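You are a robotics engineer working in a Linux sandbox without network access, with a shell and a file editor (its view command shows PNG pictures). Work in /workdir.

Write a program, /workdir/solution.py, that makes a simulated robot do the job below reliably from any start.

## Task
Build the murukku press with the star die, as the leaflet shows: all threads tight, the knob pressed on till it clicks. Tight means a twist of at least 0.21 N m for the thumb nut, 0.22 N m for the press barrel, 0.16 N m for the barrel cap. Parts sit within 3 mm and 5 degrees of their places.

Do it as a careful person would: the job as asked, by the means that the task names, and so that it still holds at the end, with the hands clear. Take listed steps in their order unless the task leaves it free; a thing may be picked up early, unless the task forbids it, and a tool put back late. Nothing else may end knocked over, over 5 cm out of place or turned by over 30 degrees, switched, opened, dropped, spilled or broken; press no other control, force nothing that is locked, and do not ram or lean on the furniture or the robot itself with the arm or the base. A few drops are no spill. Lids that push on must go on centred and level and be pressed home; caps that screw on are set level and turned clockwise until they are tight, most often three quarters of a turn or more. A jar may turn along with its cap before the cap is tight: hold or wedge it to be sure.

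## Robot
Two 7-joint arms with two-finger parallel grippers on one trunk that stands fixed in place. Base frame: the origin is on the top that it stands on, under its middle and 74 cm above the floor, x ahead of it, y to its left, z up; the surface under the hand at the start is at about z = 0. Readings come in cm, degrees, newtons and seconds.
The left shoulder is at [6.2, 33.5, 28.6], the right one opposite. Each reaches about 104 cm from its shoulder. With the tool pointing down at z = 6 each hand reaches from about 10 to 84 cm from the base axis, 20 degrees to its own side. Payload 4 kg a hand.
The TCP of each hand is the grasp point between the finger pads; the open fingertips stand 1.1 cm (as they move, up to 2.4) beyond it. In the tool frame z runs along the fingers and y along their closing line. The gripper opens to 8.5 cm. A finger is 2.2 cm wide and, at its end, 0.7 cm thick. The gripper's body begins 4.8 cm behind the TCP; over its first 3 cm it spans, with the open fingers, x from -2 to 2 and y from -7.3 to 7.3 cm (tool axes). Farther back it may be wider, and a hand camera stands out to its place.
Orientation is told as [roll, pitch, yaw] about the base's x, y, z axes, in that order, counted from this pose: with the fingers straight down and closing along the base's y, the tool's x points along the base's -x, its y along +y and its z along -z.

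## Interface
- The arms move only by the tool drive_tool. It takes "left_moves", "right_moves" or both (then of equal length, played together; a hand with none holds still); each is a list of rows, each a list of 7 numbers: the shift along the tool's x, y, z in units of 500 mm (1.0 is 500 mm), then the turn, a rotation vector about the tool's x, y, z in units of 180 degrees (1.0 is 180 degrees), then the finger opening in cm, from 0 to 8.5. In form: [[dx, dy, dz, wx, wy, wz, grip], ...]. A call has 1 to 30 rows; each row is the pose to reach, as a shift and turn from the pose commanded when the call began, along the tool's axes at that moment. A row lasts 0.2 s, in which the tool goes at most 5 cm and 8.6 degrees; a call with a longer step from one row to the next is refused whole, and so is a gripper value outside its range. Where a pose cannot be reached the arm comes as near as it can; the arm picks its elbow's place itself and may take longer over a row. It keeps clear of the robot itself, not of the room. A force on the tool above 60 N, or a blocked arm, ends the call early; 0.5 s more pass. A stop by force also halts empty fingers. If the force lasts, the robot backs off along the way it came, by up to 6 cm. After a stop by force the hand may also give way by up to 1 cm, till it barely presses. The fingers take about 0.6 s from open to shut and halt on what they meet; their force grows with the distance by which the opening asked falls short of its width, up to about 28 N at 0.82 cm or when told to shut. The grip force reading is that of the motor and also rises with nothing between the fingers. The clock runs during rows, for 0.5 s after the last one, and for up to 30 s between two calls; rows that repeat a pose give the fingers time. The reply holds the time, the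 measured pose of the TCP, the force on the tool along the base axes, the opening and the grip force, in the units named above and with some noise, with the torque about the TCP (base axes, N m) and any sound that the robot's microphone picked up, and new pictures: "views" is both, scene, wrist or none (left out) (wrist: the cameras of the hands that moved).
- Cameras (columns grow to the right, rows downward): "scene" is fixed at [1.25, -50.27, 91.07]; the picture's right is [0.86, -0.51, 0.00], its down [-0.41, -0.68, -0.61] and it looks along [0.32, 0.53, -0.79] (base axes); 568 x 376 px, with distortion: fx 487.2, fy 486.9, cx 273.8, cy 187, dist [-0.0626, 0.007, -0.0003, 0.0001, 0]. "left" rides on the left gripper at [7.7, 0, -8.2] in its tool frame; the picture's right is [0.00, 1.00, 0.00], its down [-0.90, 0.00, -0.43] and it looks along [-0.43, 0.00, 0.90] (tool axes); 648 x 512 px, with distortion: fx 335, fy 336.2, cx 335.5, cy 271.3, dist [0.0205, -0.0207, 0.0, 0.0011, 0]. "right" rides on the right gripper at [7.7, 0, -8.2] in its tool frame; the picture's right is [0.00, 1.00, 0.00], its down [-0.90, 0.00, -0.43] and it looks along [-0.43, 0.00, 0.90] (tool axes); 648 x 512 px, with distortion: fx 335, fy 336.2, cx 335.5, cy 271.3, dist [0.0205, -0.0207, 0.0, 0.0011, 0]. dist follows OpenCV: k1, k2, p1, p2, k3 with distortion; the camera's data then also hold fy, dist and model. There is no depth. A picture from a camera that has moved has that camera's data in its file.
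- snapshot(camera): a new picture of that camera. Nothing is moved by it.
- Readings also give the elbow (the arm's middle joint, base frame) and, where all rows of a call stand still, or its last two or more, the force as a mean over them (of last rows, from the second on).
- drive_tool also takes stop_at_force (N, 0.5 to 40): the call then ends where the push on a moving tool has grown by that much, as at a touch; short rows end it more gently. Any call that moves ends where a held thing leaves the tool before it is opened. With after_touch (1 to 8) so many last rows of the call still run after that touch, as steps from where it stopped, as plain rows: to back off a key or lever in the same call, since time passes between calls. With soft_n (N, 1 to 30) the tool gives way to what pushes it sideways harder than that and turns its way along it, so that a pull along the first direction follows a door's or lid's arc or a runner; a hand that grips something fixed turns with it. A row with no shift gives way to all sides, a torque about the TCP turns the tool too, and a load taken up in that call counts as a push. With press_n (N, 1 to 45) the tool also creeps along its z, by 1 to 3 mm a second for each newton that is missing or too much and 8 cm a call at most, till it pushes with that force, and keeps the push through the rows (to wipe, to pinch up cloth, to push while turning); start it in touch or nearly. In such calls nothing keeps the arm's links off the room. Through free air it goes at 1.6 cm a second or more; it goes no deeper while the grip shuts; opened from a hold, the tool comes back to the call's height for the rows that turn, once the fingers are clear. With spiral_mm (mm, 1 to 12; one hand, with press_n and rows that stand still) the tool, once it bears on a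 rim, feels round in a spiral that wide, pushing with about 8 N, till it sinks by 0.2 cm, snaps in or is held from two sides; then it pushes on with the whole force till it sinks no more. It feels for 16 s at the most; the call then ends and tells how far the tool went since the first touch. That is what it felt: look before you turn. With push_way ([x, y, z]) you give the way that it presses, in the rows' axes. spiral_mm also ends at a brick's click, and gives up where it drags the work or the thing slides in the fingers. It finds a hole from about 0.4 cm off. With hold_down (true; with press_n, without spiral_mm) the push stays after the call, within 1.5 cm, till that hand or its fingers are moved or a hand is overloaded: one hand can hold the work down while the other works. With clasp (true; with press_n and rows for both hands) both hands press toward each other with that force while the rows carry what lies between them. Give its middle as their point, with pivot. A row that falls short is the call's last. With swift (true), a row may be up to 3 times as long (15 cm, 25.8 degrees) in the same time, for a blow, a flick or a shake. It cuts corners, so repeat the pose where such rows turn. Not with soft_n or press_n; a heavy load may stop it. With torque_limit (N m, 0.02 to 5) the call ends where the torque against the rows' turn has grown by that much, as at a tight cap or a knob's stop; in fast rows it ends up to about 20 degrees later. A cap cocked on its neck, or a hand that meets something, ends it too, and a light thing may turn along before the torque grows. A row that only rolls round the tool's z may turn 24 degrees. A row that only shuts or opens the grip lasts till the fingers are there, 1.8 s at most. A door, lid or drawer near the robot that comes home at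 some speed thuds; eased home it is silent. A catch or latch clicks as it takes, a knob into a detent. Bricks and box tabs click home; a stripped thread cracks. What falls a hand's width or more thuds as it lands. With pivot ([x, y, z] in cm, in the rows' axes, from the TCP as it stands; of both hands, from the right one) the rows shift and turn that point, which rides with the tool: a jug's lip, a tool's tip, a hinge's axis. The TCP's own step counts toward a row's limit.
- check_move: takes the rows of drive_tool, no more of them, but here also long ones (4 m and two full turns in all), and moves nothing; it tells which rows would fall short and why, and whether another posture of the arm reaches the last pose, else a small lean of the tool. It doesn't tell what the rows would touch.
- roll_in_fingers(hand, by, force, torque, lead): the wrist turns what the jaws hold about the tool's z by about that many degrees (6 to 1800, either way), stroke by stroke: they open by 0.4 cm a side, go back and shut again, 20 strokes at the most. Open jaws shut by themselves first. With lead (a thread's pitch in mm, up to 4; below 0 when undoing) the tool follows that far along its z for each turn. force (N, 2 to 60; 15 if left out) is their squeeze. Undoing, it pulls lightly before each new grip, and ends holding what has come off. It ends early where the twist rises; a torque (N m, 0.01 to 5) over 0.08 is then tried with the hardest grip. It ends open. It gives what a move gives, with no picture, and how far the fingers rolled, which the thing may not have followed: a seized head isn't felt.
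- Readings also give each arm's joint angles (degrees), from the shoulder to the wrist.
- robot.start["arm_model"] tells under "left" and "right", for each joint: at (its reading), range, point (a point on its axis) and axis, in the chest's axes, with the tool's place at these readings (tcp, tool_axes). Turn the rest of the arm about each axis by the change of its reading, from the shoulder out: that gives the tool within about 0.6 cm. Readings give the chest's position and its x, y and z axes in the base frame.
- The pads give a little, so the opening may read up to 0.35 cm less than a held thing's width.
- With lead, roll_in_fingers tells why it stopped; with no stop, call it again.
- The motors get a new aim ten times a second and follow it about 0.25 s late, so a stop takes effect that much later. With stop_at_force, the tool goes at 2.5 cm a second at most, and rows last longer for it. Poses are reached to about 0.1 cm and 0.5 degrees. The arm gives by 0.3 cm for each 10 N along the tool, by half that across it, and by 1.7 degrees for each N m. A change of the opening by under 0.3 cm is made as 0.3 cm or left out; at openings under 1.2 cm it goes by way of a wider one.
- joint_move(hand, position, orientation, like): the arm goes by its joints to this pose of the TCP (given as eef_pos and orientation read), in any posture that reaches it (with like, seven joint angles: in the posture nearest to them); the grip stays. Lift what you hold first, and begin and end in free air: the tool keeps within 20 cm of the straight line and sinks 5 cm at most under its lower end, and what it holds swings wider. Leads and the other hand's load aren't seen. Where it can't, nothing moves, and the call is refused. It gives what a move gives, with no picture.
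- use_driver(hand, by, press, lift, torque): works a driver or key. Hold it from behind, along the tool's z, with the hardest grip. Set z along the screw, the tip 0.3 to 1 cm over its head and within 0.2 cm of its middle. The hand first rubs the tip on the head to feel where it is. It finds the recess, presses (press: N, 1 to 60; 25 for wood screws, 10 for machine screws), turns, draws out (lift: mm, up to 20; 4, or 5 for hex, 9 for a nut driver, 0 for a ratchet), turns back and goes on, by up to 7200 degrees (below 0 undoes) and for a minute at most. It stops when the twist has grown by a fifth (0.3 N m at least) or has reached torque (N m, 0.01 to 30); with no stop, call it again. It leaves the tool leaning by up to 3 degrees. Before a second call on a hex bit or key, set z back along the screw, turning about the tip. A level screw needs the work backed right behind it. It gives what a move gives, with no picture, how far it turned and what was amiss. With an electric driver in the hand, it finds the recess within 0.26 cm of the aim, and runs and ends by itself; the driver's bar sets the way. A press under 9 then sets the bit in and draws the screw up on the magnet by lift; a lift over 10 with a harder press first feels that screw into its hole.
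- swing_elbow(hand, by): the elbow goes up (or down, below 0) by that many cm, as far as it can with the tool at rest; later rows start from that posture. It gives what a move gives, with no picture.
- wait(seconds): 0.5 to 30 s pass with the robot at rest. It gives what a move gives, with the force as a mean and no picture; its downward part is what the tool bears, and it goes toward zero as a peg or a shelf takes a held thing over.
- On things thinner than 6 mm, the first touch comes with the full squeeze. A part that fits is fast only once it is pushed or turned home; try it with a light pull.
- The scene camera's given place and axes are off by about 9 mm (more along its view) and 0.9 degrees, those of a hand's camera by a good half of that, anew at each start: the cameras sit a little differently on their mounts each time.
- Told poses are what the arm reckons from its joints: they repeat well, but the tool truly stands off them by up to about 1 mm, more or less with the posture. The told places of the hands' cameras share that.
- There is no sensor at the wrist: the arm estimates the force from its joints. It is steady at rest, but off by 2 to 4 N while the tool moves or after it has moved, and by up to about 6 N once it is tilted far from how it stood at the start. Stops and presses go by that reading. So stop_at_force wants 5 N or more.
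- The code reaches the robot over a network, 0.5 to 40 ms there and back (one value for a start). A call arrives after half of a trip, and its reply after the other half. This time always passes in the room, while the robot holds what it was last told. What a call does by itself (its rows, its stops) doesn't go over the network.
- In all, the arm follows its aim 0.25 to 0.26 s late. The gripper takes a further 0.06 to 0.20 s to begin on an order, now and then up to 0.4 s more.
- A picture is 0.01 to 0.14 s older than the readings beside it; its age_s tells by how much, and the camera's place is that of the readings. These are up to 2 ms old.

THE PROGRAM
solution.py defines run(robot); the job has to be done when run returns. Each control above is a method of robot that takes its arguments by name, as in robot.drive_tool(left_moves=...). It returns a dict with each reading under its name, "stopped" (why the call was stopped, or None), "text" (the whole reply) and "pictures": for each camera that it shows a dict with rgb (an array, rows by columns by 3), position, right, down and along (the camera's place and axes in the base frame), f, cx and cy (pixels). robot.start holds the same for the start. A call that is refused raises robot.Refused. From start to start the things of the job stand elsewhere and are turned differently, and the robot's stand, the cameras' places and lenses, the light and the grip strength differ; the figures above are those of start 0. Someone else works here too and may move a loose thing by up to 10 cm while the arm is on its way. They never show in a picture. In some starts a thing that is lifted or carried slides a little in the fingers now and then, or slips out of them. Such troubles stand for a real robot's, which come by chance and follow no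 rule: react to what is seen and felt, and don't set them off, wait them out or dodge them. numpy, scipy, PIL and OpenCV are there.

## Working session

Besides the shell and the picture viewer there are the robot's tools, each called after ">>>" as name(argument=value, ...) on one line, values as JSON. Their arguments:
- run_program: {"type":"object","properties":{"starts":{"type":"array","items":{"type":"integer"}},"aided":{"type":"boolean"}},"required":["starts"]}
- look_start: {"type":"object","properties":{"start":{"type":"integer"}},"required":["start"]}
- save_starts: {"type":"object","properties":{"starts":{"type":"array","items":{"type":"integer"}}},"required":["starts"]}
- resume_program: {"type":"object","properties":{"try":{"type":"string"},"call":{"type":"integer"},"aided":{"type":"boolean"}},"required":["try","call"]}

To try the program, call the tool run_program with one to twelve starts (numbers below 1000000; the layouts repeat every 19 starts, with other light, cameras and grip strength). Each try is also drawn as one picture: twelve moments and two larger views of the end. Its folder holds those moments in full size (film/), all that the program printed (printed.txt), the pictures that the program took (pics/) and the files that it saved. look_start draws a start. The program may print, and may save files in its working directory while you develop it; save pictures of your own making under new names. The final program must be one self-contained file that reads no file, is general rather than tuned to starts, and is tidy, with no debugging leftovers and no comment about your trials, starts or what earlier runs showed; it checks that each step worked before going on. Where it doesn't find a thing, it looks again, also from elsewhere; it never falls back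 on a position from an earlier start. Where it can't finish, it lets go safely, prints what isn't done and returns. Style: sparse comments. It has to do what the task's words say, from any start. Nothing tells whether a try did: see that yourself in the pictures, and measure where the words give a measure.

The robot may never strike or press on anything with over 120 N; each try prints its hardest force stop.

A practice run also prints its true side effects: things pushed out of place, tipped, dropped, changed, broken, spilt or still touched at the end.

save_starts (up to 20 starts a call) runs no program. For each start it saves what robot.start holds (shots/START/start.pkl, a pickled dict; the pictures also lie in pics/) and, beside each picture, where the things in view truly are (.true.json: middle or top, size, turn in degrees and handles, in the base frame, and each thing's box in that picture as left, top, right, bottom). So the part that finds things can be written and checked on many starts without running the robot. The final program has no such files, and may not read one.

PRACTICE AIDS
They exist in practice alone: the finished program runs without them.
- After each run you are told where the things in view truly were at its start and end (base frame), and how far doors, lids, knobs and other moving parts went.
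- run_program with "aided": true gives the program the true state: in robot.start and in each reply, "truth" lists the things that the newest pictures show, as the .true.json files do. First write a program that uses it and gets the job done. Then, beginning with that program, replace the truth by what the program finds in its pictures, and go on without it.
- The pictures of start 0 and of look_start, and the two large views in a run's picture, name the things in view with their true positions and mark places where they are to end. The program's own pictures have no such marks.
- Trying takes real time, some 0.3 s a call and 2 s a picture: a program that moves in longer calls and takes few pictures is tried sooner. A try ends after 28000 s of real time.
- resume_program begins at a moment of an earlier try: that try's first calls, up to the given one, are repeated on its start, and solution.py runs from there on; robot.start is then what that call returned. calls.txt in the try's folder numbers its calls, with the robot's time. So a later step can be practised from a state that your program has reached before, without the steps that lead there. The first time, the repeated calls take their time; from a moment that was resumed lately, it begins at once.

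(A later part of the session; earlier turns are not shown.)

```bash
cd /workdir; mkdir -p my; python3 - <<'E'
import cv2,numpy as np
ims=[]
for s in range(19):
    im=cv2.imread(f'shots/{s}/pics/000_scene.png'); print(s,im.shape,cv2.imread(f'shots/{s}/pics/000_left.png').shape, open(f'shots/{s}/pics/000_left.json').read()[130:], open(f'shots/{s}/pics/000_scene.json').read()[130:])
    im=cv2.resize(im,(480,320),interpolation=cv2.INTER_AREA)
    cv2.putText(im,str(s),(5,25),0,0.9,(0,255,255),2); ims.append(im)
ims.append(ims[0]*0)
cv2.imwrite('my/m1.jpg',np.vstack([np.hstack(ims[i*4:i*4+4]) for i in range(5)]),[cv2.IMWRITE_JPEG_QUALITY,90])
E
```

```text
0 (376, 568, 3) (512, 648, 3) 0.9031], "f": 335.0, "cx": 335.5, "cy": 271.3, "fy": 336.2, "dist": [0.0205, -0.0207, 0.0, 0.0011, 0], "model": "radial", "age_s": 0.041}  -0.7893], "f": 487.2, "cx": 273.8, "cy": 187.0, "fy": 486.9, "dist": [-0.0626, 0.007, -0.0003, 0.0001, 0], "model": "radial", "age_s": 0.024}
1 (376, 568, 3) (512, 648, 3) 0.9036], "f": 335.0, "cx": 335.5, "cy": 271.3, "fy": 336.2, "dist": [0.0205, -0.0207, 0.0, 0.0011, 0], "model": "radial", "age_s": 0.035} 72, -0.5685], "f": 483.6, "cx": 273.8, "cy": 187.0, "fy": 483.2, "dist": [-0.0626, 0.007, -0.0003, 0.0001, 0], "model": "radial", "age_s": 0.021}
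2 (376, 568, 3) (512, 648, 3)  -0.9033], "f": 335.0, "cx": 335.5, "cy": 271.3, "fy": 336.2, "dist": [0.0205, -0.0207, 0.0, 0.0011, 0], "model": "radial", "age_s": 0.026} 05, -0.6746], "f": 487.2, "cx": 273.8, "cy": 187.0, "fy": 486.9, "dist": [-0.0626, 0.007, -0.0003, 0.0001, 0], "model": "radial", "age_s": 0.075}
3 (376, 568, 3) (512, 648, 3) -0.9026], "f": 335.0, "cx": 335.5, "cy": 271.3, "fy": 336.2, "dist": [0.0205, -0.0207, 0.0, 0.0011, 0], "model": "radial", "age_s": 0.027} 3, -0.5402], "f": 478.4, "cx": 273.8, "cy": 187.0, "fy": 478.1, "dist": [-0.0626, 0.007, -0.0003, 0.0001, 0], "model": "radial", "age_s": 0.069}
4 (376, 568, 3) (512, 648, 3)  -0.9026], "f": 335.0, "cx": 335.5, "cy": 271.3, "fy": 336.2, "dist": [0.0205, -0.0207, 0.0, 0.0011, 0], "model": "radial", "age_s": 0.096} , -0.6007], "f": 477.5, "cx": 273.8, "cy": 187.0, "fy": 477.2, "dist": [-0.0626, 0.007, -0.0003, 0.0001, 0], "model": "radial", "age_s": 0.091}
5 (376, 568, 3) (512, 648, 3)  -0.9024], "f": 335.0, "cx": 335.5, "cy": 271.3, "fy": 336.2, "dist": [0.0205, -0.0207, 0.0, 0.0011, 0], "model": "radial", "age_s": 0.03} 2, -0.5853], "f": 441.4, "cx": 273.8, "cy": 187.0, "fy": 441.1, "dist": [-0.0626, 0.007, -0.0003, 0.0001, 0], "model": "radial", "age_s": 0.065}
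6 (376, 568, 3) (512, 648, 3) 0.9025], "f": 335.0, "cx": 335.5, "cy": 271.3, "fy": 336.2, "dist": [0.0205, -0.0207, 0.0, 0.0011, 0], "model": "radial", "age_s": 0.054} 8, -0.707], "f": 446.1, "cx": 273.8, "cy": 187.0, "fy": 445.8, "dist": [-0.0626, 0.007, -0.0003, 0.0001, 0], "model": "radial", "age_s": 0.043}
7 (376, 568, 3) (512, 648, 3)  -0.9034], "f": 335.0, "cx": 335.5, "cy": 271.3, "fy": 336.2, "dist": [0.0205, -0.0207, 0.0, 0.0011, 0], "model": "radial", "age_s": 0.023}  -0.9497], "f": 487.2, "cx": 273.8, "cy": 187.0, "fy": 486.9, "dist": [-0.0626, 0.007, -0.0003, 0.0001, 0], "model": "radial", "age_s": 0.074}
8 (376, 568, 3) (512, 648, 3) 0.9027], "f": 335.0, "cx": 335.5, "cy": 271.3, "fy": 336.2, "dist": [0.0205, -0.0207, 0.0, 0.0011, 0], "model": "radial", "age_s": 0.091} , -0.6811], "f": 469.5, "cx": 273.8, "cy": 187.0, "fy": 469.2, "dist": [-0.0626, 0.007, -0.0003, 0.0001, 0], "model": "radial", "age_s": 0.106}
9 (376, 568, 3) (512, 648, 3) 0.9021], "f": 335.0, "cx": 335.5, "cy": 271.3, "fy": 336.2, "dist": [0.0205, -0.0207, 0.0, 0.0011, 0], "model": "radial", "age_s": 0.035} 24, -0.7668], "f": 399.4, "cx": 273.8, "cy": 187.0, "fy": 399.1, "dist": [-0.0626, 0.007, -0.0003, 0.0001, 0], "model": "radial", "age_s": 0.089}
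10 (376, 568, 3) (512, 648, 3) 0.9027], "f": 335.0, "cx": 335.5, "cy": 271.3, "fy": 336.2, "dist": [0.0205, -0.0207, 0.0, 0.0011, 0], "model": "radial", "age_s": 0.052} , -0.7175], "f": 401.2, "cx": 273.8, "cy": 187.0, "fy": 400.9, "dist": [-0.0626, 0.007, -0.0003, 0.0001, 0], "model": "radial", "age_s": 0.049}
11 (376, 568, 3) (512, 648, 3) -0.9026], "f": 335.0, "cx": 335.5, "cy": 271.3, "fy": 336.2, "dist": [0.0205, -0.0207, 0.0, 0.0011, 0], "model": "radial", "age_s": 0.044} , -0.754], "f": 487.2, "cx": 273.8, "cy": 187.0, "fy": 486.9, "dist": [-0.0626, 0.007, -0.0003, 0.0001, 0], "model": "radial", "age_s": 0.03}
12 (376, 568, 3) (512, 648, 3) 0.9031], "f": 335.0, "cx": 335.5, "cy": 271.3, "fy": 336.2, "dist": [0.0205, -0.0207, 0.0, 0.0011, 0], "model": "radial", "age_s": 0.041} 8, -0.5062], "f": 487.2, "cx": 273.8, "cy": 187.0, "fy": 486.9, "dist": [-0.0626, 0.007, -0.0003, 0.0001, 0], "model": "radial", "age_s": 0.022}
13 (376, 568, 3) (512, 648, 3) ], "f": 335.0, "cx": 335.5, "cy": 271.3, "fy": 336.2, "dist": [0.0205, -0.0207, 0.0, 0.0011, 0], "model": "radial", "age_s": 0.109} 3, -0.7418], "f": 403.7, "cx": 273.8, "cy": 187.0, "fy": 403.4, "dist": [-0.0626, 0.007, -0.0003, 0.0001, 0], "model": "radial", "age_s": 0.111}
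14 (376, 568, 3) (512, 648, 3) 0.9017], "f": 335.0, "cx": 335.5, "cy": 271.3, "fy": 336.2, "dist": [0.0205, -0.0207, 0.0, 0.0011, 0], "model": "radial", "age_s": 0.049}  -0.5822], "f": 487.2, "cx": 273.8, "cy": 187.0, "fy": 486.9, "dist": [-0.0626, 0.007, -0.0003, 0.0001, 0], "model": "radial", "age_s": 0.04}
15 (376, 568, 3) (512, 648, 3) -0.9022], "f": 335.0, "cx": 335.5, "cy": 271.3, "fy": 336.2, "dist": [0.0205, -0.0207, 0.0, 0.0011, 0], "model": "radial", "age_s": 0.039}  -0.7117], "f": 472.4, "cx": 273.8, "cy": 187.0, "fy": 472.1, "dist": [-0.0626, 0.007, -0.0003, 0.0001, 0], "model": "radial", "age_s": 0.1}
16 (376, 568, 3) (512, 648, 3) .9024], "f": 335.0, "cx": 335.5, "cy": 271.3, "fy": 336.2, "dist": [0.0205, -0.0207, 0.0, 0.0011, 0], "model": "radial", "age_s": 0.048} 45, -0.6749], "f": 480.9, "cx": 273.8, "cy": 187.0, "fy": 480.6, "dist": [-0.0626, 0.007, -0.0003, 0.0001, 0], "model": "radial", "age_s": 0.076}
17 (376, 568, 3) (512, 648, 3) -0.9031], "f": 335.0, "cx": 335.5, "cy": 271.3, "fy": 336.2, "dist": [0.0205, -0.0207, 0.0, 0.0011, 0], "model": "radial", "age_s": 0.042} 64, -0.7519], "f": 419.5, "cx": 273.8, "cy": 187.0, "fy": 419.2, "dist": [-0.0626, 0.007, -0.0003, 0.0001, 0], "model": "radial", "age_s": 0.059}
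18 (376, 568, 3) (512, 648, 3) 0.9026], "f": 335.0, "cx": 335.5, "cy": 271.3, "fy": 336.2, "dist": [0.0205, -0.0207, 0.0, 0.0011, 0], "model": "radial", "age_s": 0.036} 66, -0.7851], "f": 487.2, "cx": 273.8, "cy": 187.0, "fy": 486.9, "dist": [-0.0626, 0.007, -0.0003, 0.0001, 0], "model": "radial", "age_s": 0.033}
```

View /workdir/my/m1.jpg

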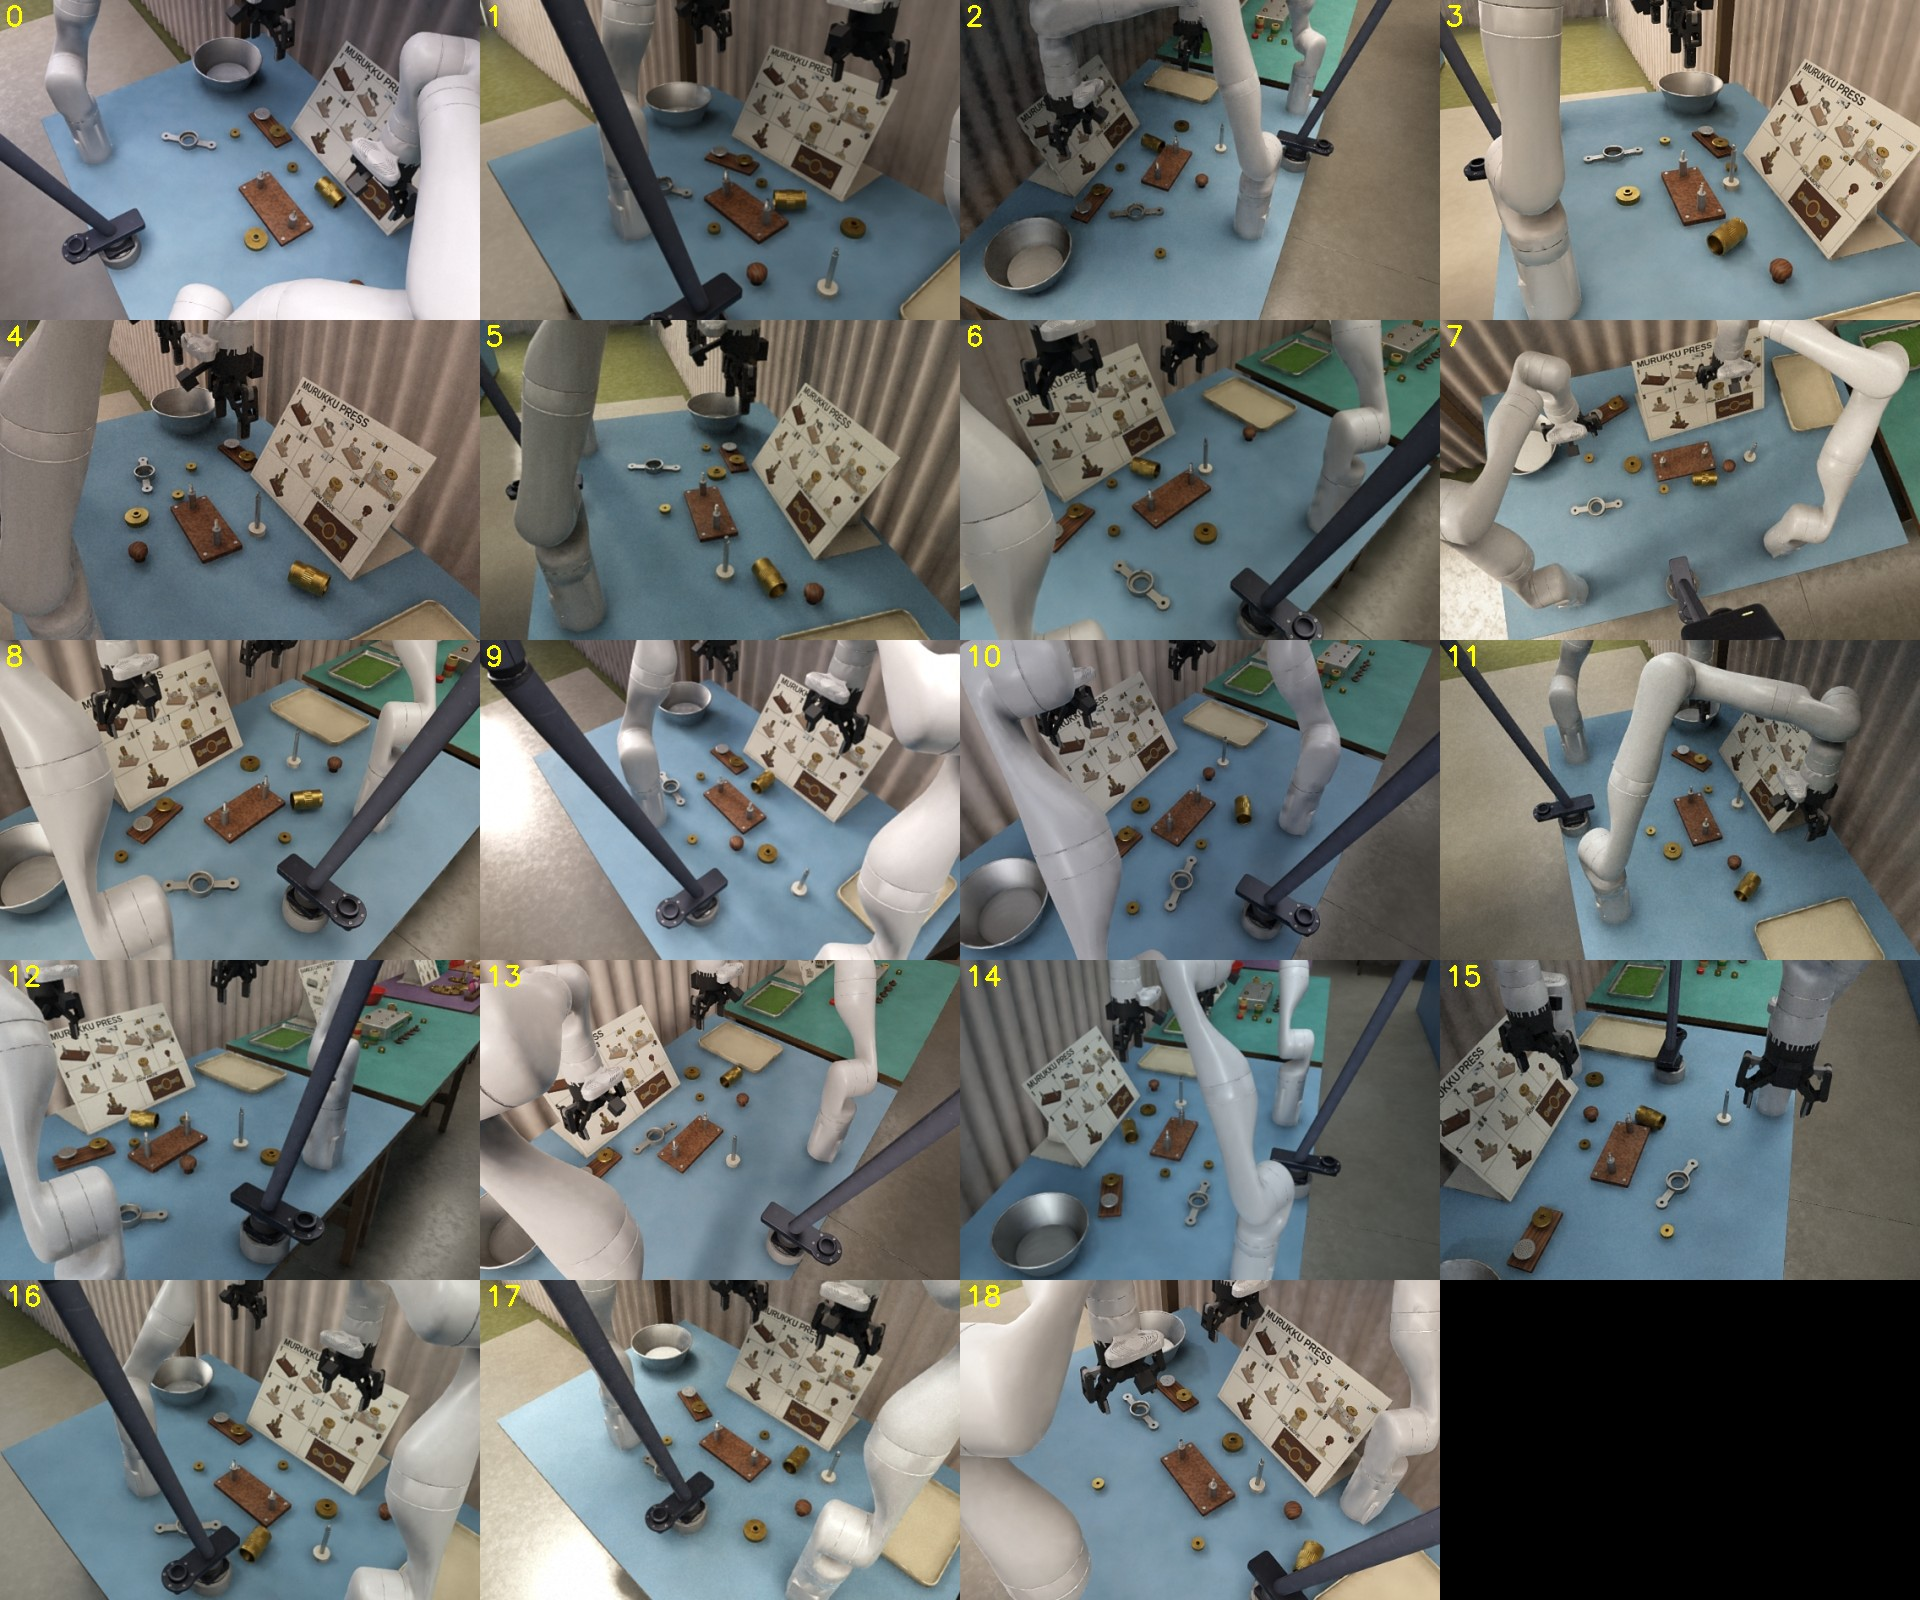

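```bash
cd /workdir; mkdir -p dev; cat > dev/base0.py <<'E'
import numpy as np, cv2, pickle
from scipy.spatial.transform import Rotation as Rot
R0=np.diag([-1.,1,-1])
def rpy(r,p,y): return Rot.from_euler('xyz',[r,p,y],degrees=True).as_matrix()@R0
class B:
    def __init__(s,robot):
        s.r=robot; s.last=robot.start; s.n=0
    def pose(s,h):
        return np.array(s.last[h+'_eef_pos'],float), rpy(*s.last[h+'_orientation'])
    def move(s,h,p,R,g,views=None,step=4.5,ang=8,**kw):
        p=np.array(p,float)
        while True:
            p0,Ra=s.pose(h)
            d=Ra.T@(p-p0); w=Rot.from_matrix(Ra.T@R).as_rotvec(degrees=True)
            n=int(max(1,np.ceil(np.linalg.norm(d)/step),np.ceil(np.linalg.norm(w)/ang)))
            rows=[[*(d*i/n/50),*(w*i/n/180),g] for i in range(1,min(n,30)+1)]
            rows=[[float(x) for x in r] for r in rows]
            k=dict(kw)
            if views and n<=30: k['views']=views
            s.last=s.r.drive_tool(**{h+'_moves':rows},**k)
            if n<=30 or s.last['stopped']: return s.last
    def snap(s,h,name):
        o=s.r.snapshot(camera=h)
        pickle.dump((o,s.last),open(name+'.pkl','wb'))
        return o
E
cat dev/base0.py > solution.py; cat >> solution.py <<'E'
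def run(robot):
    b=B(robot)
    print(dir(robot))
    h='right'
    b.move('left',[35,30,35],rpy(0,0,0),8.5)
    R=rpy(0,-30,0)
    cam=np.array([7.7,0,-8.2]); al=np.array([-.43,0,.9]); dn=np.array([-.9,0,-.43])
    n=R@(al-0.2*dn); n/=np.linalg.norm(n)
    i=0
    for tgt,d in [([66,-11,13],36),([70,0,19],23),([70,-21,19],23),([63,-21,8],23),([63,0,8],23)]:
        p=np.array(tgt)-n*d-R@cam
        o=b.move(h,p,R,8.5); print(o['text'])
        o=b.snap(h,f'leaf{i}'); i+=1
    print(o.keys(), o['text'])
    print(robot.check_move(right_moves=[[0,0,0,0,0,1.5,8]])['text'])
E
```

```text
(no output)
```

>>> run_program(starts=[0], aided=true)

```text
start 0: the program ran to its end; ended at 11 s after 12 calls; force stops 0; side effects: none; picture: runs/002_start0/film.png
truly, at the start (base frame, cm): press yoke middle [30.5, 21.7, 1.1], turned -46.0 degrees; star die middle [53.9, 9.8, 2.9], turned -90.0 degrees; plunger middle [58.6, -43.1, 6.1], turned 67.0 degrees; thumb nut middle [43.5, 16.9, 0.8], turned 69.0 degrees; thumb nut middle [50.5, -2.3, 0.8], turned 18.0 degrees; press barrel middle [53.4, -14.7, 2.4], turned -88.0 degrees; barrel cap middle [29.7, -15.1, 1.1], turned 81.0 degrees; plunger knob middle [41.5, -38.1, 2.0], turned 154.0 degrees; press leaflet middle [68.4, -10.9, 13.3], turned -91.0 degrees; noodle die middle [53.9, 17.8, 2.9], turned -90.0 degrees; die rest middle [53.9, 13.8, 1.3], turned -90.0 degrees; murukku tray middle [55.0, -60.0, 1.1], turned -2.0 degrees
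truly, at the end (base frame, cm): press yoke middle [30.5, 21.7, 1.1], turned -46.0 degrees; star die middle [53.9, 9.8, 2.9], turned -90.0 degrees; plunger middle [58.6, -43.1, 6.1], turned 67.0 degrees; thumb nut middle [43.5, 16.9, 0.8], turned 69.0 degrees; thumb nut middle [50.5, -2.3, 0.8], turned 18.0 degrees; press barrel middle [53.4, -14.7, 2.4], turned -88.0 degrees; barrel cap middle [29.7, -15.1, 1.1], turned 81.0 degrees; plunger knob middle [41.5, -38.1, 2.0], turned 154.0 degrees; press leaflet middle [68.4, -10.9, 13.3], turned -91.0 degrees; die rest middle [53.9, 13.8, 1.3], turned -90.0 degrees; noodle die middle [53.9, 17.8, 2.9], turned -90.0 degrees; dough basin middle [55.0, 40.0, 4.1], turned -90.0 degrees
w: [35.71, -28.42, 58.0]
right joints allow a turn about the tool's z of: [350.0, -60.0]
chest position: [-0.0, -0.02, 28.59]
chest axes: [[1.0, 0.0, 0.0], [0.0, 1.0, 0.0], [0.0, 0.0, 1.0]]
t: 7.0
left_eef_pos: [35.06, 29.97, 34.96]
left_orientation: [-0.1, 0.0, 0.0]
left_force: [0.0, -0.2, -0.2]
left_ft_torque: [0.31, -0.06, -0.08]
left_finger_gap: 8.51
left_finger_force: 0.0
left_joint angles: [0.1, -2.4, -5.2, 101.0, -0.3, 81.4, 174.7]
left_elbow: [4.2, 33.49, 70.57]
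right_eef_pos: [64.58, -21.01, 32.31]
right_orientation: [0.4, -30.5, -0.3]
right_force: [1.0, 0.3, -1.1]
right_ft_torque: [-0.05, 0.23, -0.18]
right_finger_gap: 8.51
right_finger_force: 0.1
right_joint angles: [-25.7, 38.4, -74.1, 85.4, 61.7, 64.7, 124.1]
right_elbow: [28.69, -45.01, 62.02]
right joints allow a turn about the tool's z of: [360.0, -50.0]
chest position: [-0.0, -0.02, 28.59]
chest axes: [[1.0, 0.0, 0.0], [0.0, 1.0, 0.0], [0.0, 0.0, 1.0]]
t: 8.2
left_eef_pos: [35.06, 29.96, 34.97]
left_orientation: [-0.1, 0.0, 0.0]
left_force: [0.0, -0.2, -0.3]
left_ft_torque: [0.3, -0.04, -0.08]
left_finger_gap: 8.51
left_finger_force: 0.0
left_joint angles: [0.2, -2.4, -5.2, 101.0, -0.3, 81.4, 174.7]
left_elbow: [4.2, 33.49, 70.57]
right_eef_pos: [57.67, -21.04, 21.23]
right_orientation: [-0.1, -30.1, 0.2]
right_force: [0.0, 1.4, -0.1]
right_ft_torque: [-0.08, 0.29, -0.26]
right_finger_gap: 8.51
right_finger_force: 0.0
right_joint angles: [-26.7, 37.2, -68.4, 109.1, 73.3, 50.2, 102.7]
right_elbow: [27.91, -45.01, 62.51]
right joints allow a turn about the tool's z of: [360.0, -70.0]
chest position: [-0.0, -0.02, 28.59]
chest axes: [[1.0, 0.0, 0.0], [0.0, 1.0, 0.0], [0.0, 0.0, 1.0]]
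t: 10.6
left_eef_pos: [35.06, 29.96, 34.97]
left_orientation: [-0.1, 0.0, 0.0]
left_force: [0.0, -0.1, -0.3]
left_ft_torque: [0.29, -0.03, -0.07]
left_finger_gap: 8.51
left_finger_force: 0.0
left_joint angles: [0.2, -2.4, -5.2, 101.0, -0.3, 81.4, 174.7]
left_elbow: [4.2, 33.49, 70.57]
right_eef_pos: [57.97, -0.08, 21.23]
right_orientation: [-0.2, -29.7, 0.1]
right_force: [2.8, 0.5, 0.1]
right_ft_torque: [0.02, 0.62, 0.0]
right_finger_gap: 8.51
right_finger_force: 0.1
right_joint angles: [9.5, 45.8, -59.2, 87.5, 72.6, 65.8, 92.7]
right_elbow: [35.5, -28.91, 58.29]
right joints allow a turn about the tool's z of: [360.0, -80.0]
chest position: [-0.0, -0.02, 28.59]
chest axes: [[1.0, 0.0, 0.0], [0.0, 1.0, 0.0], [0.0, 0.0, 1.0]]
dict_keys(['stopped', 'text', 'taken', 'truth', 'pictures']) taken
every row is in reach
```

```bash
cd /workdir; ls runs runs/002_start0 runs/002_start0/pics; head -c 1500 runs/002_start0/printed.txt; cat runs/002_start0/calls.txt | cut -c1-200; python3 - <<'E'
import cv2,pickle,numpy as np
ims=[]
for i in range(1,5):
    o,l=pickle.load(open(f'runs/002_start0/leaf{i}.pkl','rb'))
    im=o['pictures']['right']['rgb'][::-1,::-1,::-1][150:,60:600]
    ims.append(cv2.resize(im,None,fx=1.8,fy=1.8,interpolation=cv2.INTER_CUBIC))
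cv2.imwrite('my/a.png',np.vstack([np.hstack([ims[0],ims[1]]),np.hstack([ims[3],ims[2]])]))
E
```

```text
runs:
002_start0

runs/002_start0:
calls.txt
film
film.png
leaf0.pkl
leaf1.pkl
leaf2.pkl
leaf3.pkl
leaf4.pkl
pics
printed.txt
solution.py

runs/002_start0/pics:
000_left.json
000_left.png
000_right.json
000_right.png
000_scene.json
000_scene.png
003_right.json
003_right.png
006_right.json
006_right.png
008_right.json
008_right.png
010_right.json
010_right.png
013_right.json
013_right.png
['Refused', '__class__', '__delattr__', '__dict__', '__dir__', '__doc__', '__eq__', '__firstlineno__', '__format__', '__ge__', '__getattr__', '__getattribute__', '__getstate__', '__gt__', '__hash__', '__init__', '__init_subclass__', '__le__', '__lt__', '__module__', '__ne__', '__new__', '__reduce__', '__reduce_ex__', '__repr__', '__setattr__', '__sizeof__', '__static_attributes__', '__str__', '__subclasshook__', '__weakref__', '_answer', '_n', 'start']
t: 4.0
left_eef_pos: [35.05, 29.97, 34.97]
left_orientation: [0.0, 0.0, 0.0]
left_force: [-0.6, 0.4, -0.6]
left_ft_torque: [0.24, -0.12, -0.02]
left_finger_gap: 8.51
left_finger_force: 0.1
left_joint angles: [0.1, -2.5, -5.2, 101.0, -0.3, 81.4, 174.7]
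left_elbow: [4.1, 33.5, 70.61]
right_eef_pos: [51.61, -10.96, 35.63]
right_orientation: [-0.2, -29.7, 0.1]
right_force: [-0.1, -1.3, -1.2]
right_ft_torque: [0.2, 0.01, 0.07]
right_finger_gap: 8.51
right_finger_force: 0.1
right_joint angles: [-16.7, 26.8, -78.6, 92.9, 54.8, 70.9, 109.0]
right_elbow: [23.31, -39.3, 66.39]
right joints allow a turn about the tool's z of: [300.0, -80.0]
chest position: [-0.0, -0.02, 28.59]
chest axes: [[1.0, 0.0, 0.0], [0.0, 1.0, 0.0], [0.0, 0.0, 1.0]]
t: 5.5
left_eef_pos: [35.06, 29.97, 34.98]
left_orientation: [0.0, 0.0, 0.0]
left_force: [-0.5, 0.2, -0.3]
left_ft_torque: [0.27, -0.14, -0.04]
left_finger_gap: 8.51
left_finger_force: 0.1
left_joint angles: [0.2, -2.5, -5.2, 101.0, -0.3, 81.4, 174.6]
left_elbow: [4.1, 33.5, 70.61]
right_eef_pos: [64.791 2.5 s drive_tool
2 4.0 s drive_tool
3 4.1 s snapshot
4 5.5 s drive_tool
5 5.5 s snapshot
6 7.0 s drive_tool
7 7.1 s snapshot
8 8.2 s drive_tool
9 8.2 s snapshot
10 10.6 s drive_tool
11 10.6 s snapshot
12 10.7 s check_move
```

View /workdir/my/a.png

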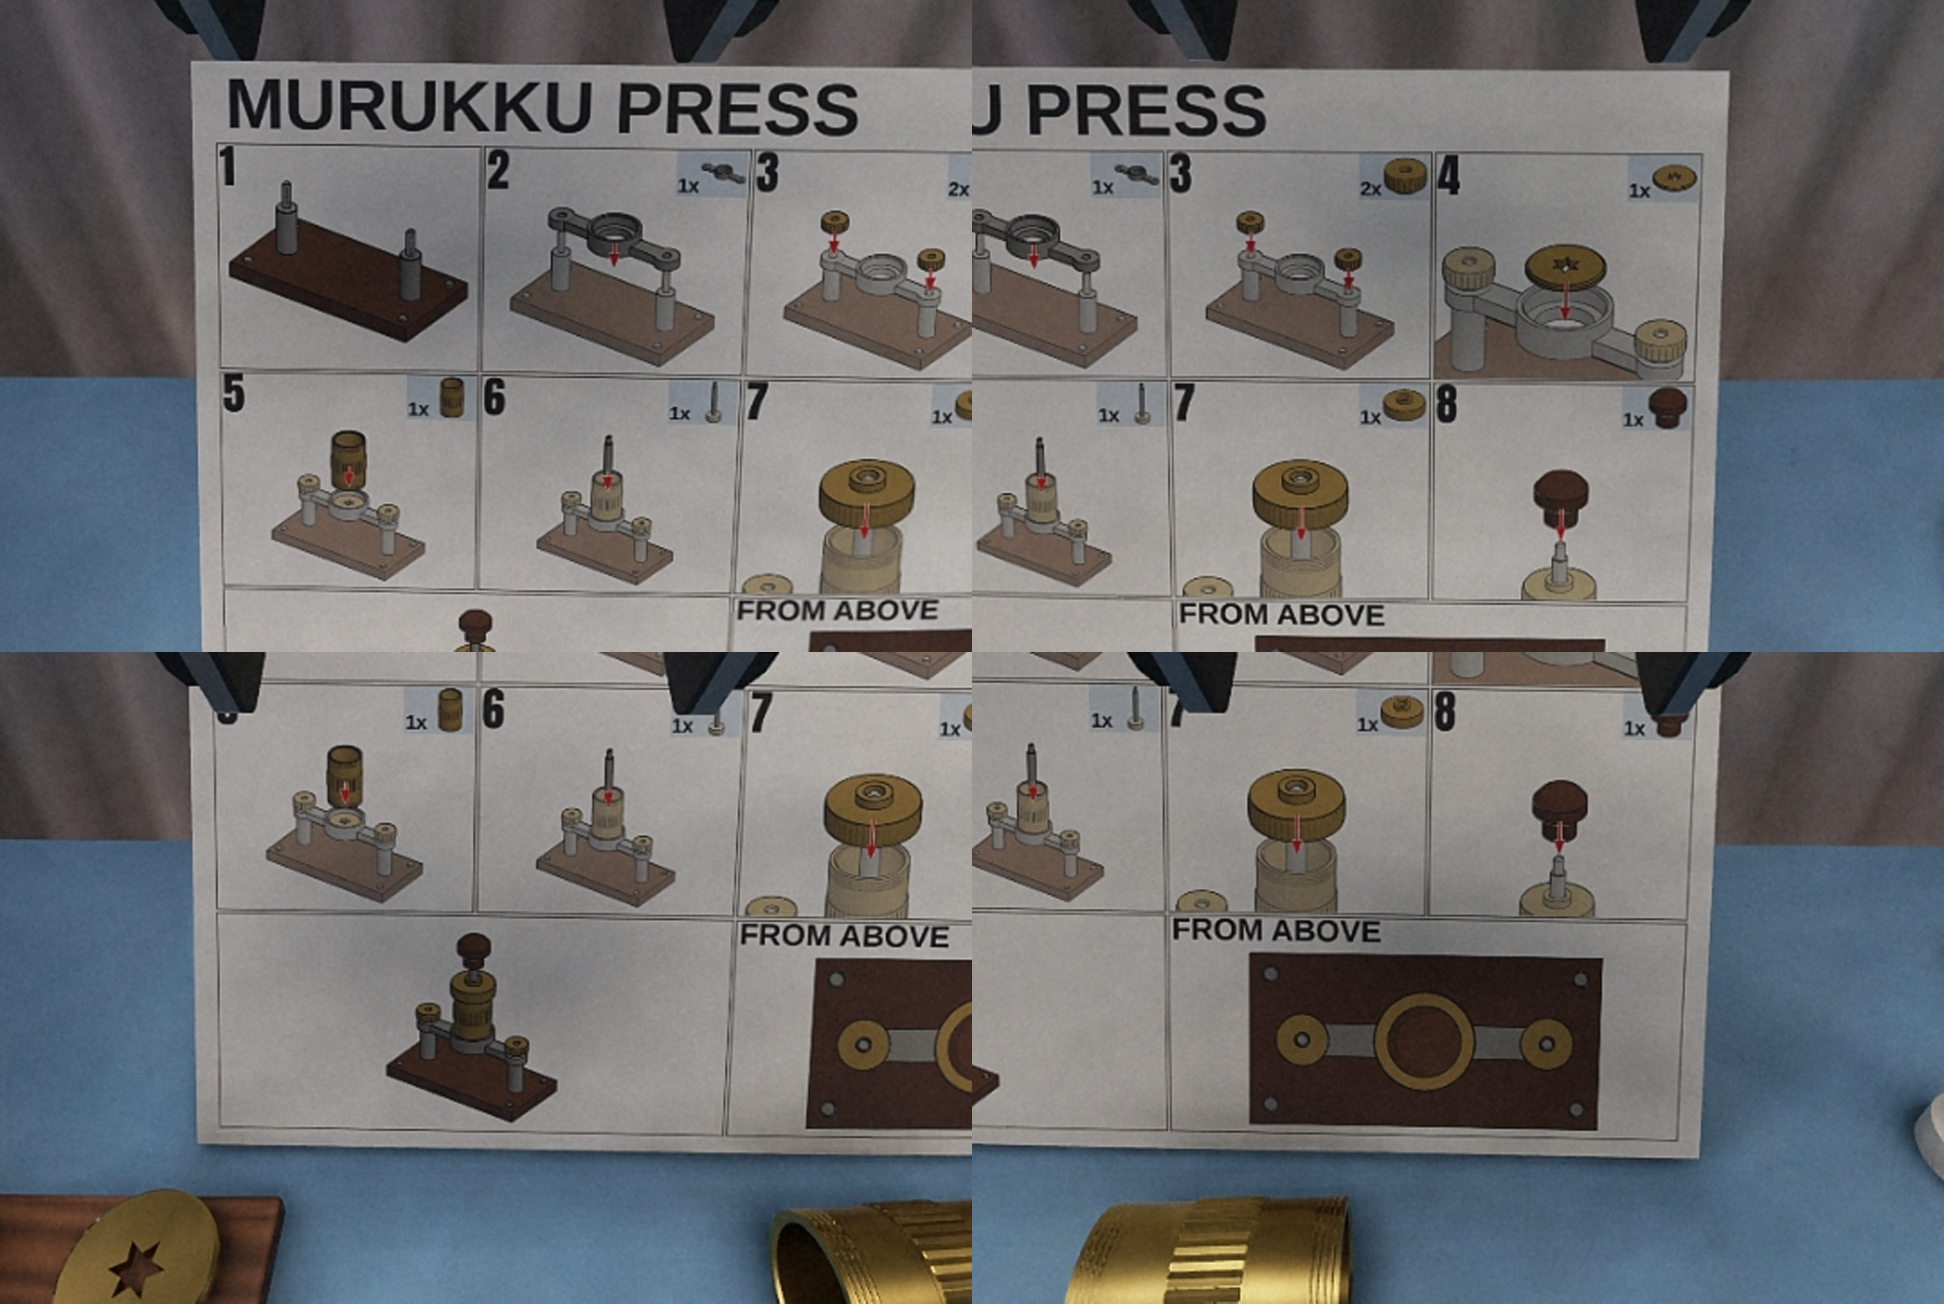

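```bash
cd /workdir; cat dev/base0.py > solution.py; cat >> solution.py <<'E'
def run(robot):
    b=B(robot)
    cam=np.array([7.7,0,-8.2])
    def shot(h,name,campos,R):
        o=b.move(h,np.array(campos)-R@cam,R,8.5)
        b.last=robot.wait(seconds=0.5)
        print(name,o['stopped'],o[h+'_eef_pos'],b.last[h+'_eef_pos'],np.array(campos)-R@cam,o[h+'_orientation'],b.last[h+'_orientation'],o[h+'_joint angles'])
        b.snap(h,name)
    def up(h,z):
        p,R=b.pose(h); p[2]=z; b.move(h,p,R,8.5)
    b.move('left',[40,22,35],rpy(0,0,0),8.5)
    h='right'
    def part(h,name,x,y,top,side=None,yaw=0):
        up(h,20)
        R=rpy(0,0,yaw); f=np.array([np.cos(np.radians(yaw)),np.sin(np.radians(yaw)),0]); c=np.array([x,y,0])
        shot(h,name+'_hi',c+[0,0,28.2]-f*3,R)
        shot(h,name+'_top',c+[0,0,top]-f*1,R)
        shot(h,name+'_obl',c+[0,0,top]-f*9,R)
        if side:
            R=rpy(0,-35,yaw)
            shot(h,name+'_s1',c+[0,0,top]-f*side[0],R)
            shot(h,name+'_s2',c+[0,0,side[1]]-f*side[0],R)
    part(h,'knob',41.5,-38.1,14,(13,6.5))
    part(h,'plunger',58.6,-43.1,23,(14,11))
    part(h,'cap',29.7,-15.1,17,(13,6.5))
    part(h,'post',38,-15.5,19,(14,9))
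    part(h,'stand',38,-8.5,21,(16,9))
    up(h,20)
    shot(h,'barrel_a',[45,-14.7,18],rpy(0,0,0))
    up(h,25)
    b.move(h,[35,-35,30],rpy(0,0,0),8.5)
    h='left'
    part(h,'yoke',30.5,21.7,14,(13,6.5),yaw=44)
    part(h,'nut',43.5,16.9,13.5,(13,8),yaw=0)
    part(h,'die',53.9,9.8,13.5,(13,7),yaw=0)
    up(h,25)
E
```

```text
(no output)
```

>>> run_program(starts=[0], aided=true)

```text
start 0: the program ran to its end; ended at 123 s after 136 calls; force stops 0; side effects: none; picture: runs/003_start0/film.png
truly, at the start (base frame, cm): press yoke middle [30.5, 21.7, 1.1], turned -46.0 degrees; star die middle [53.9, 9.8, 2.9], turned -90.0 degrees; plunger middle [58.6, -43.1, 6.1], turned 67.0 degrees; thumb nut middle [43.5, 16.9, 0.8], turned 69.0 degrees; thumb nut middle [50.5, -2.3, 0.8], turned 18.0 degrees; press barrel middle [53.4, -14.7, 2.4], turned -88.0 degrees; barrel cap middle [29.7, -15.1, 1.1], turned 81.0 degrees; plunger knob middle [41.5, -38.1, 2.0], turned 154.0 degrees; press leaflet middle [68.4, -10.9, 13.3], turned -91.0 degrees; noodle die middle [53.9, 17.8, 2.9], turned -90.0 degrees; die rest middle [53.9, 13.8, 1.3], turned -90.0 degrees; murukku tray middle [55.0, -60.0, 1.1], turned -2.0 degrees
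truly, at the end (base frame, cm): press yoke middle [30.5, 21.7, 1.1], turned -46.0 degrees; star die middle [53.9, 9.8, 2.9], turned -90.0 degrees; plunger middle [58.6, -43.1, 6.1], turned 67.0 degrees; thumb nut middle [43.5, 16.9, 0.8], turned 69.0 degrees; thumb nut middle [50.5, -2.3, 0.8], turned 18.0 degrees; press barrel middle [53.4, -14.7, 2.4], turned -88.0 degrees; barrel cap middle [29.7, -15.1, 1.1], turned 81.0 degrees; plunger knob middle [41.5, -38.1, 2.0], turned 154.0 degrees; noodle die middle [53.9, 17.8, 2.9], turned -90.0 degrees; die rest middle [53.9, 13.8, 1.3], turned -90.0 degrees; press leaflet middle [68.7, -10.9, 13.3], turned -91.0 degrees; dough basin middle [55.0, 40.0, 4.1], turned -90.0 degrees; murukku tray middle [55.0, -60.0, 1.1], turned -2.0 degrees
5.7, 74.8, -90.2, 90.5, 75.1, 90.1, 105.2]
yoke_hi None [33.8, 24.95, 19.91] [33.83, 24.94, 19.9] [33.88089706 24.96489434 20.        ] [-0.2, -0.2, 44.1] [-0.1, -0.2, 43.9] [10.0, 5.9, -6.5, 122.6, 1.0, 51.2, 118.8]
yoke_top None [35.21, 26.39, 5.8] [35.22, 26.39, 5.83] [35.31957666 26.35421108  5.8       ] [0.2, 0.1, 44.0] [0.1, -0.1, 43.9] [10.6, 26.9, -2.5, 132.4, 3.4, 20.9, 120.0]
yoke_obl None [29.57, 20.74, 5.84] [29.59, 20.76, 5.83] [29.56485826 20.79694412  5.8       ] [0.0, 0.2, 44.0] [0.0, 0.4, 44.0] [25.5, 24.6, -1.8, 138.5, 1.8, 17.1, 107.1]
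yoke_s1 None [29.13, 20.28, 11.75] [29.14, 20.29, 11.72] [29.06908748 20.31818385 11.6994918 ] [0.1, -35.2, 44.3] [0.2, -35.3, 44.2] [101.4, 29.6, 45.6, 138.4, 27.0, 31.2, 52.9]
yoke_s2 None [29.05, 20.39, 4.09] [29.05, 20.37, 4.15] [29.06908748 20.31818385  4.1994918 ] [0.1, -35.1, 43.9] [0.0, -34.9, 43.9] [96.5, 46.0, 40.4, 141.1, 25.3, 13.2, 47.9]
nut_hi None [48.25, 16.94, 20.09] [48.23, 16.95, 20.11] [48.2 16.9 20. ] [0.0, -0.3, -0.2] [0.0, -0.5, 0.0] [21.7, 25.0, 1.4, 94.9, -0.6, 59.8, 160.1]
nut_top None [50.19, 16.89, 5.28] [50.14, 16.91, 5.3] [50.2 16.9  5.3] [0.4, 0.2, 0.0] [0.3, 0.2, 0.0] [18.7, 40.6, -2.1, 100.2, 2.5, 39.6, 157.8]
nut_obl None [42.14, 16.86, 5.29] [42.19, 16.9, 5.28] [42.2 16.9  5.3] [0.1, -0.3, 0.1] [0.1, -0.1, 0.1] [22.1, 34.3, -2.7, 115.5, 3.6, 30.1, 152.5]
nut_s1 None [41.54, 16.95, 11.22] [41.54, 16.94, 11.22] [41.51079752 16.9        11.1994918 ] [-0.2, -34.6, -0.1] [0.0, -34.7, -0.1] [77.6, 29.1, 48.9, 144.3, 5.2, -13.2, 136.7]
nut_s2 None [41.64, 16.97, 7.7] [41.65, 16.94, 7.71] [41.51079752 16.9         5.6994918 ] [-0.1, -35.0, 0.2] [-0.1, -35.0, 0.1] [51.2, 31.8, 12.8, 145.2, -35.6, -28.0, 174.1]
die_hi None [58.67, 9.88, 19.95] [58.65, 9.88, 19.98] [58.6  9.8 20. ] [0.2, 0.3, 0.0] [0.1, 0.0, 0.1] [39.9, 43.5, 33.4, 67.0, -22.9, 76.1, 171.6]
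die_top None [60.55, 9.71, 5.36] [60.59, 9.8, 5.37] [60.6  9.8  5.3] [-0.1, 0.1, -0.1] [-0.1, 0.0, -0.1] [28.7, 52.7, 11.5, 72.2, -11.1, 56.2, 164.6]
die_obl None [52.55, 9.8, 5.2] [52.63, 9.77, 5.19] [52.6  9.8  5.3] [0.1, -0.2, 0.1] [0.1, 0.0, 0.1] [31.1, 44.9, 7.7, 90.3, -7.4, 45.1, 159.5]
die_s1 None [51.91, 9.81, 11.28] [51.92, 9.77, 11.25] [51.91079752  9.8        11.1994918 ] [-0.2, -34.8, 0.2] [0.0, -34.9, 0.1] [66.5, 35.4, 38.2, 122.0, 3.8, 0.4, 137.0]
die_s2 None [51.93, 9.78, 4.63] [51.93, 9.78, 4.67] [51.91079752  9.8         4.6994918 ] [0.1, -35.0, 0.1] [0.0, -34.9, 0.1] [63.9, 45.6, 34.7, 123.4, 2.7, -10.2, 133.3]
```

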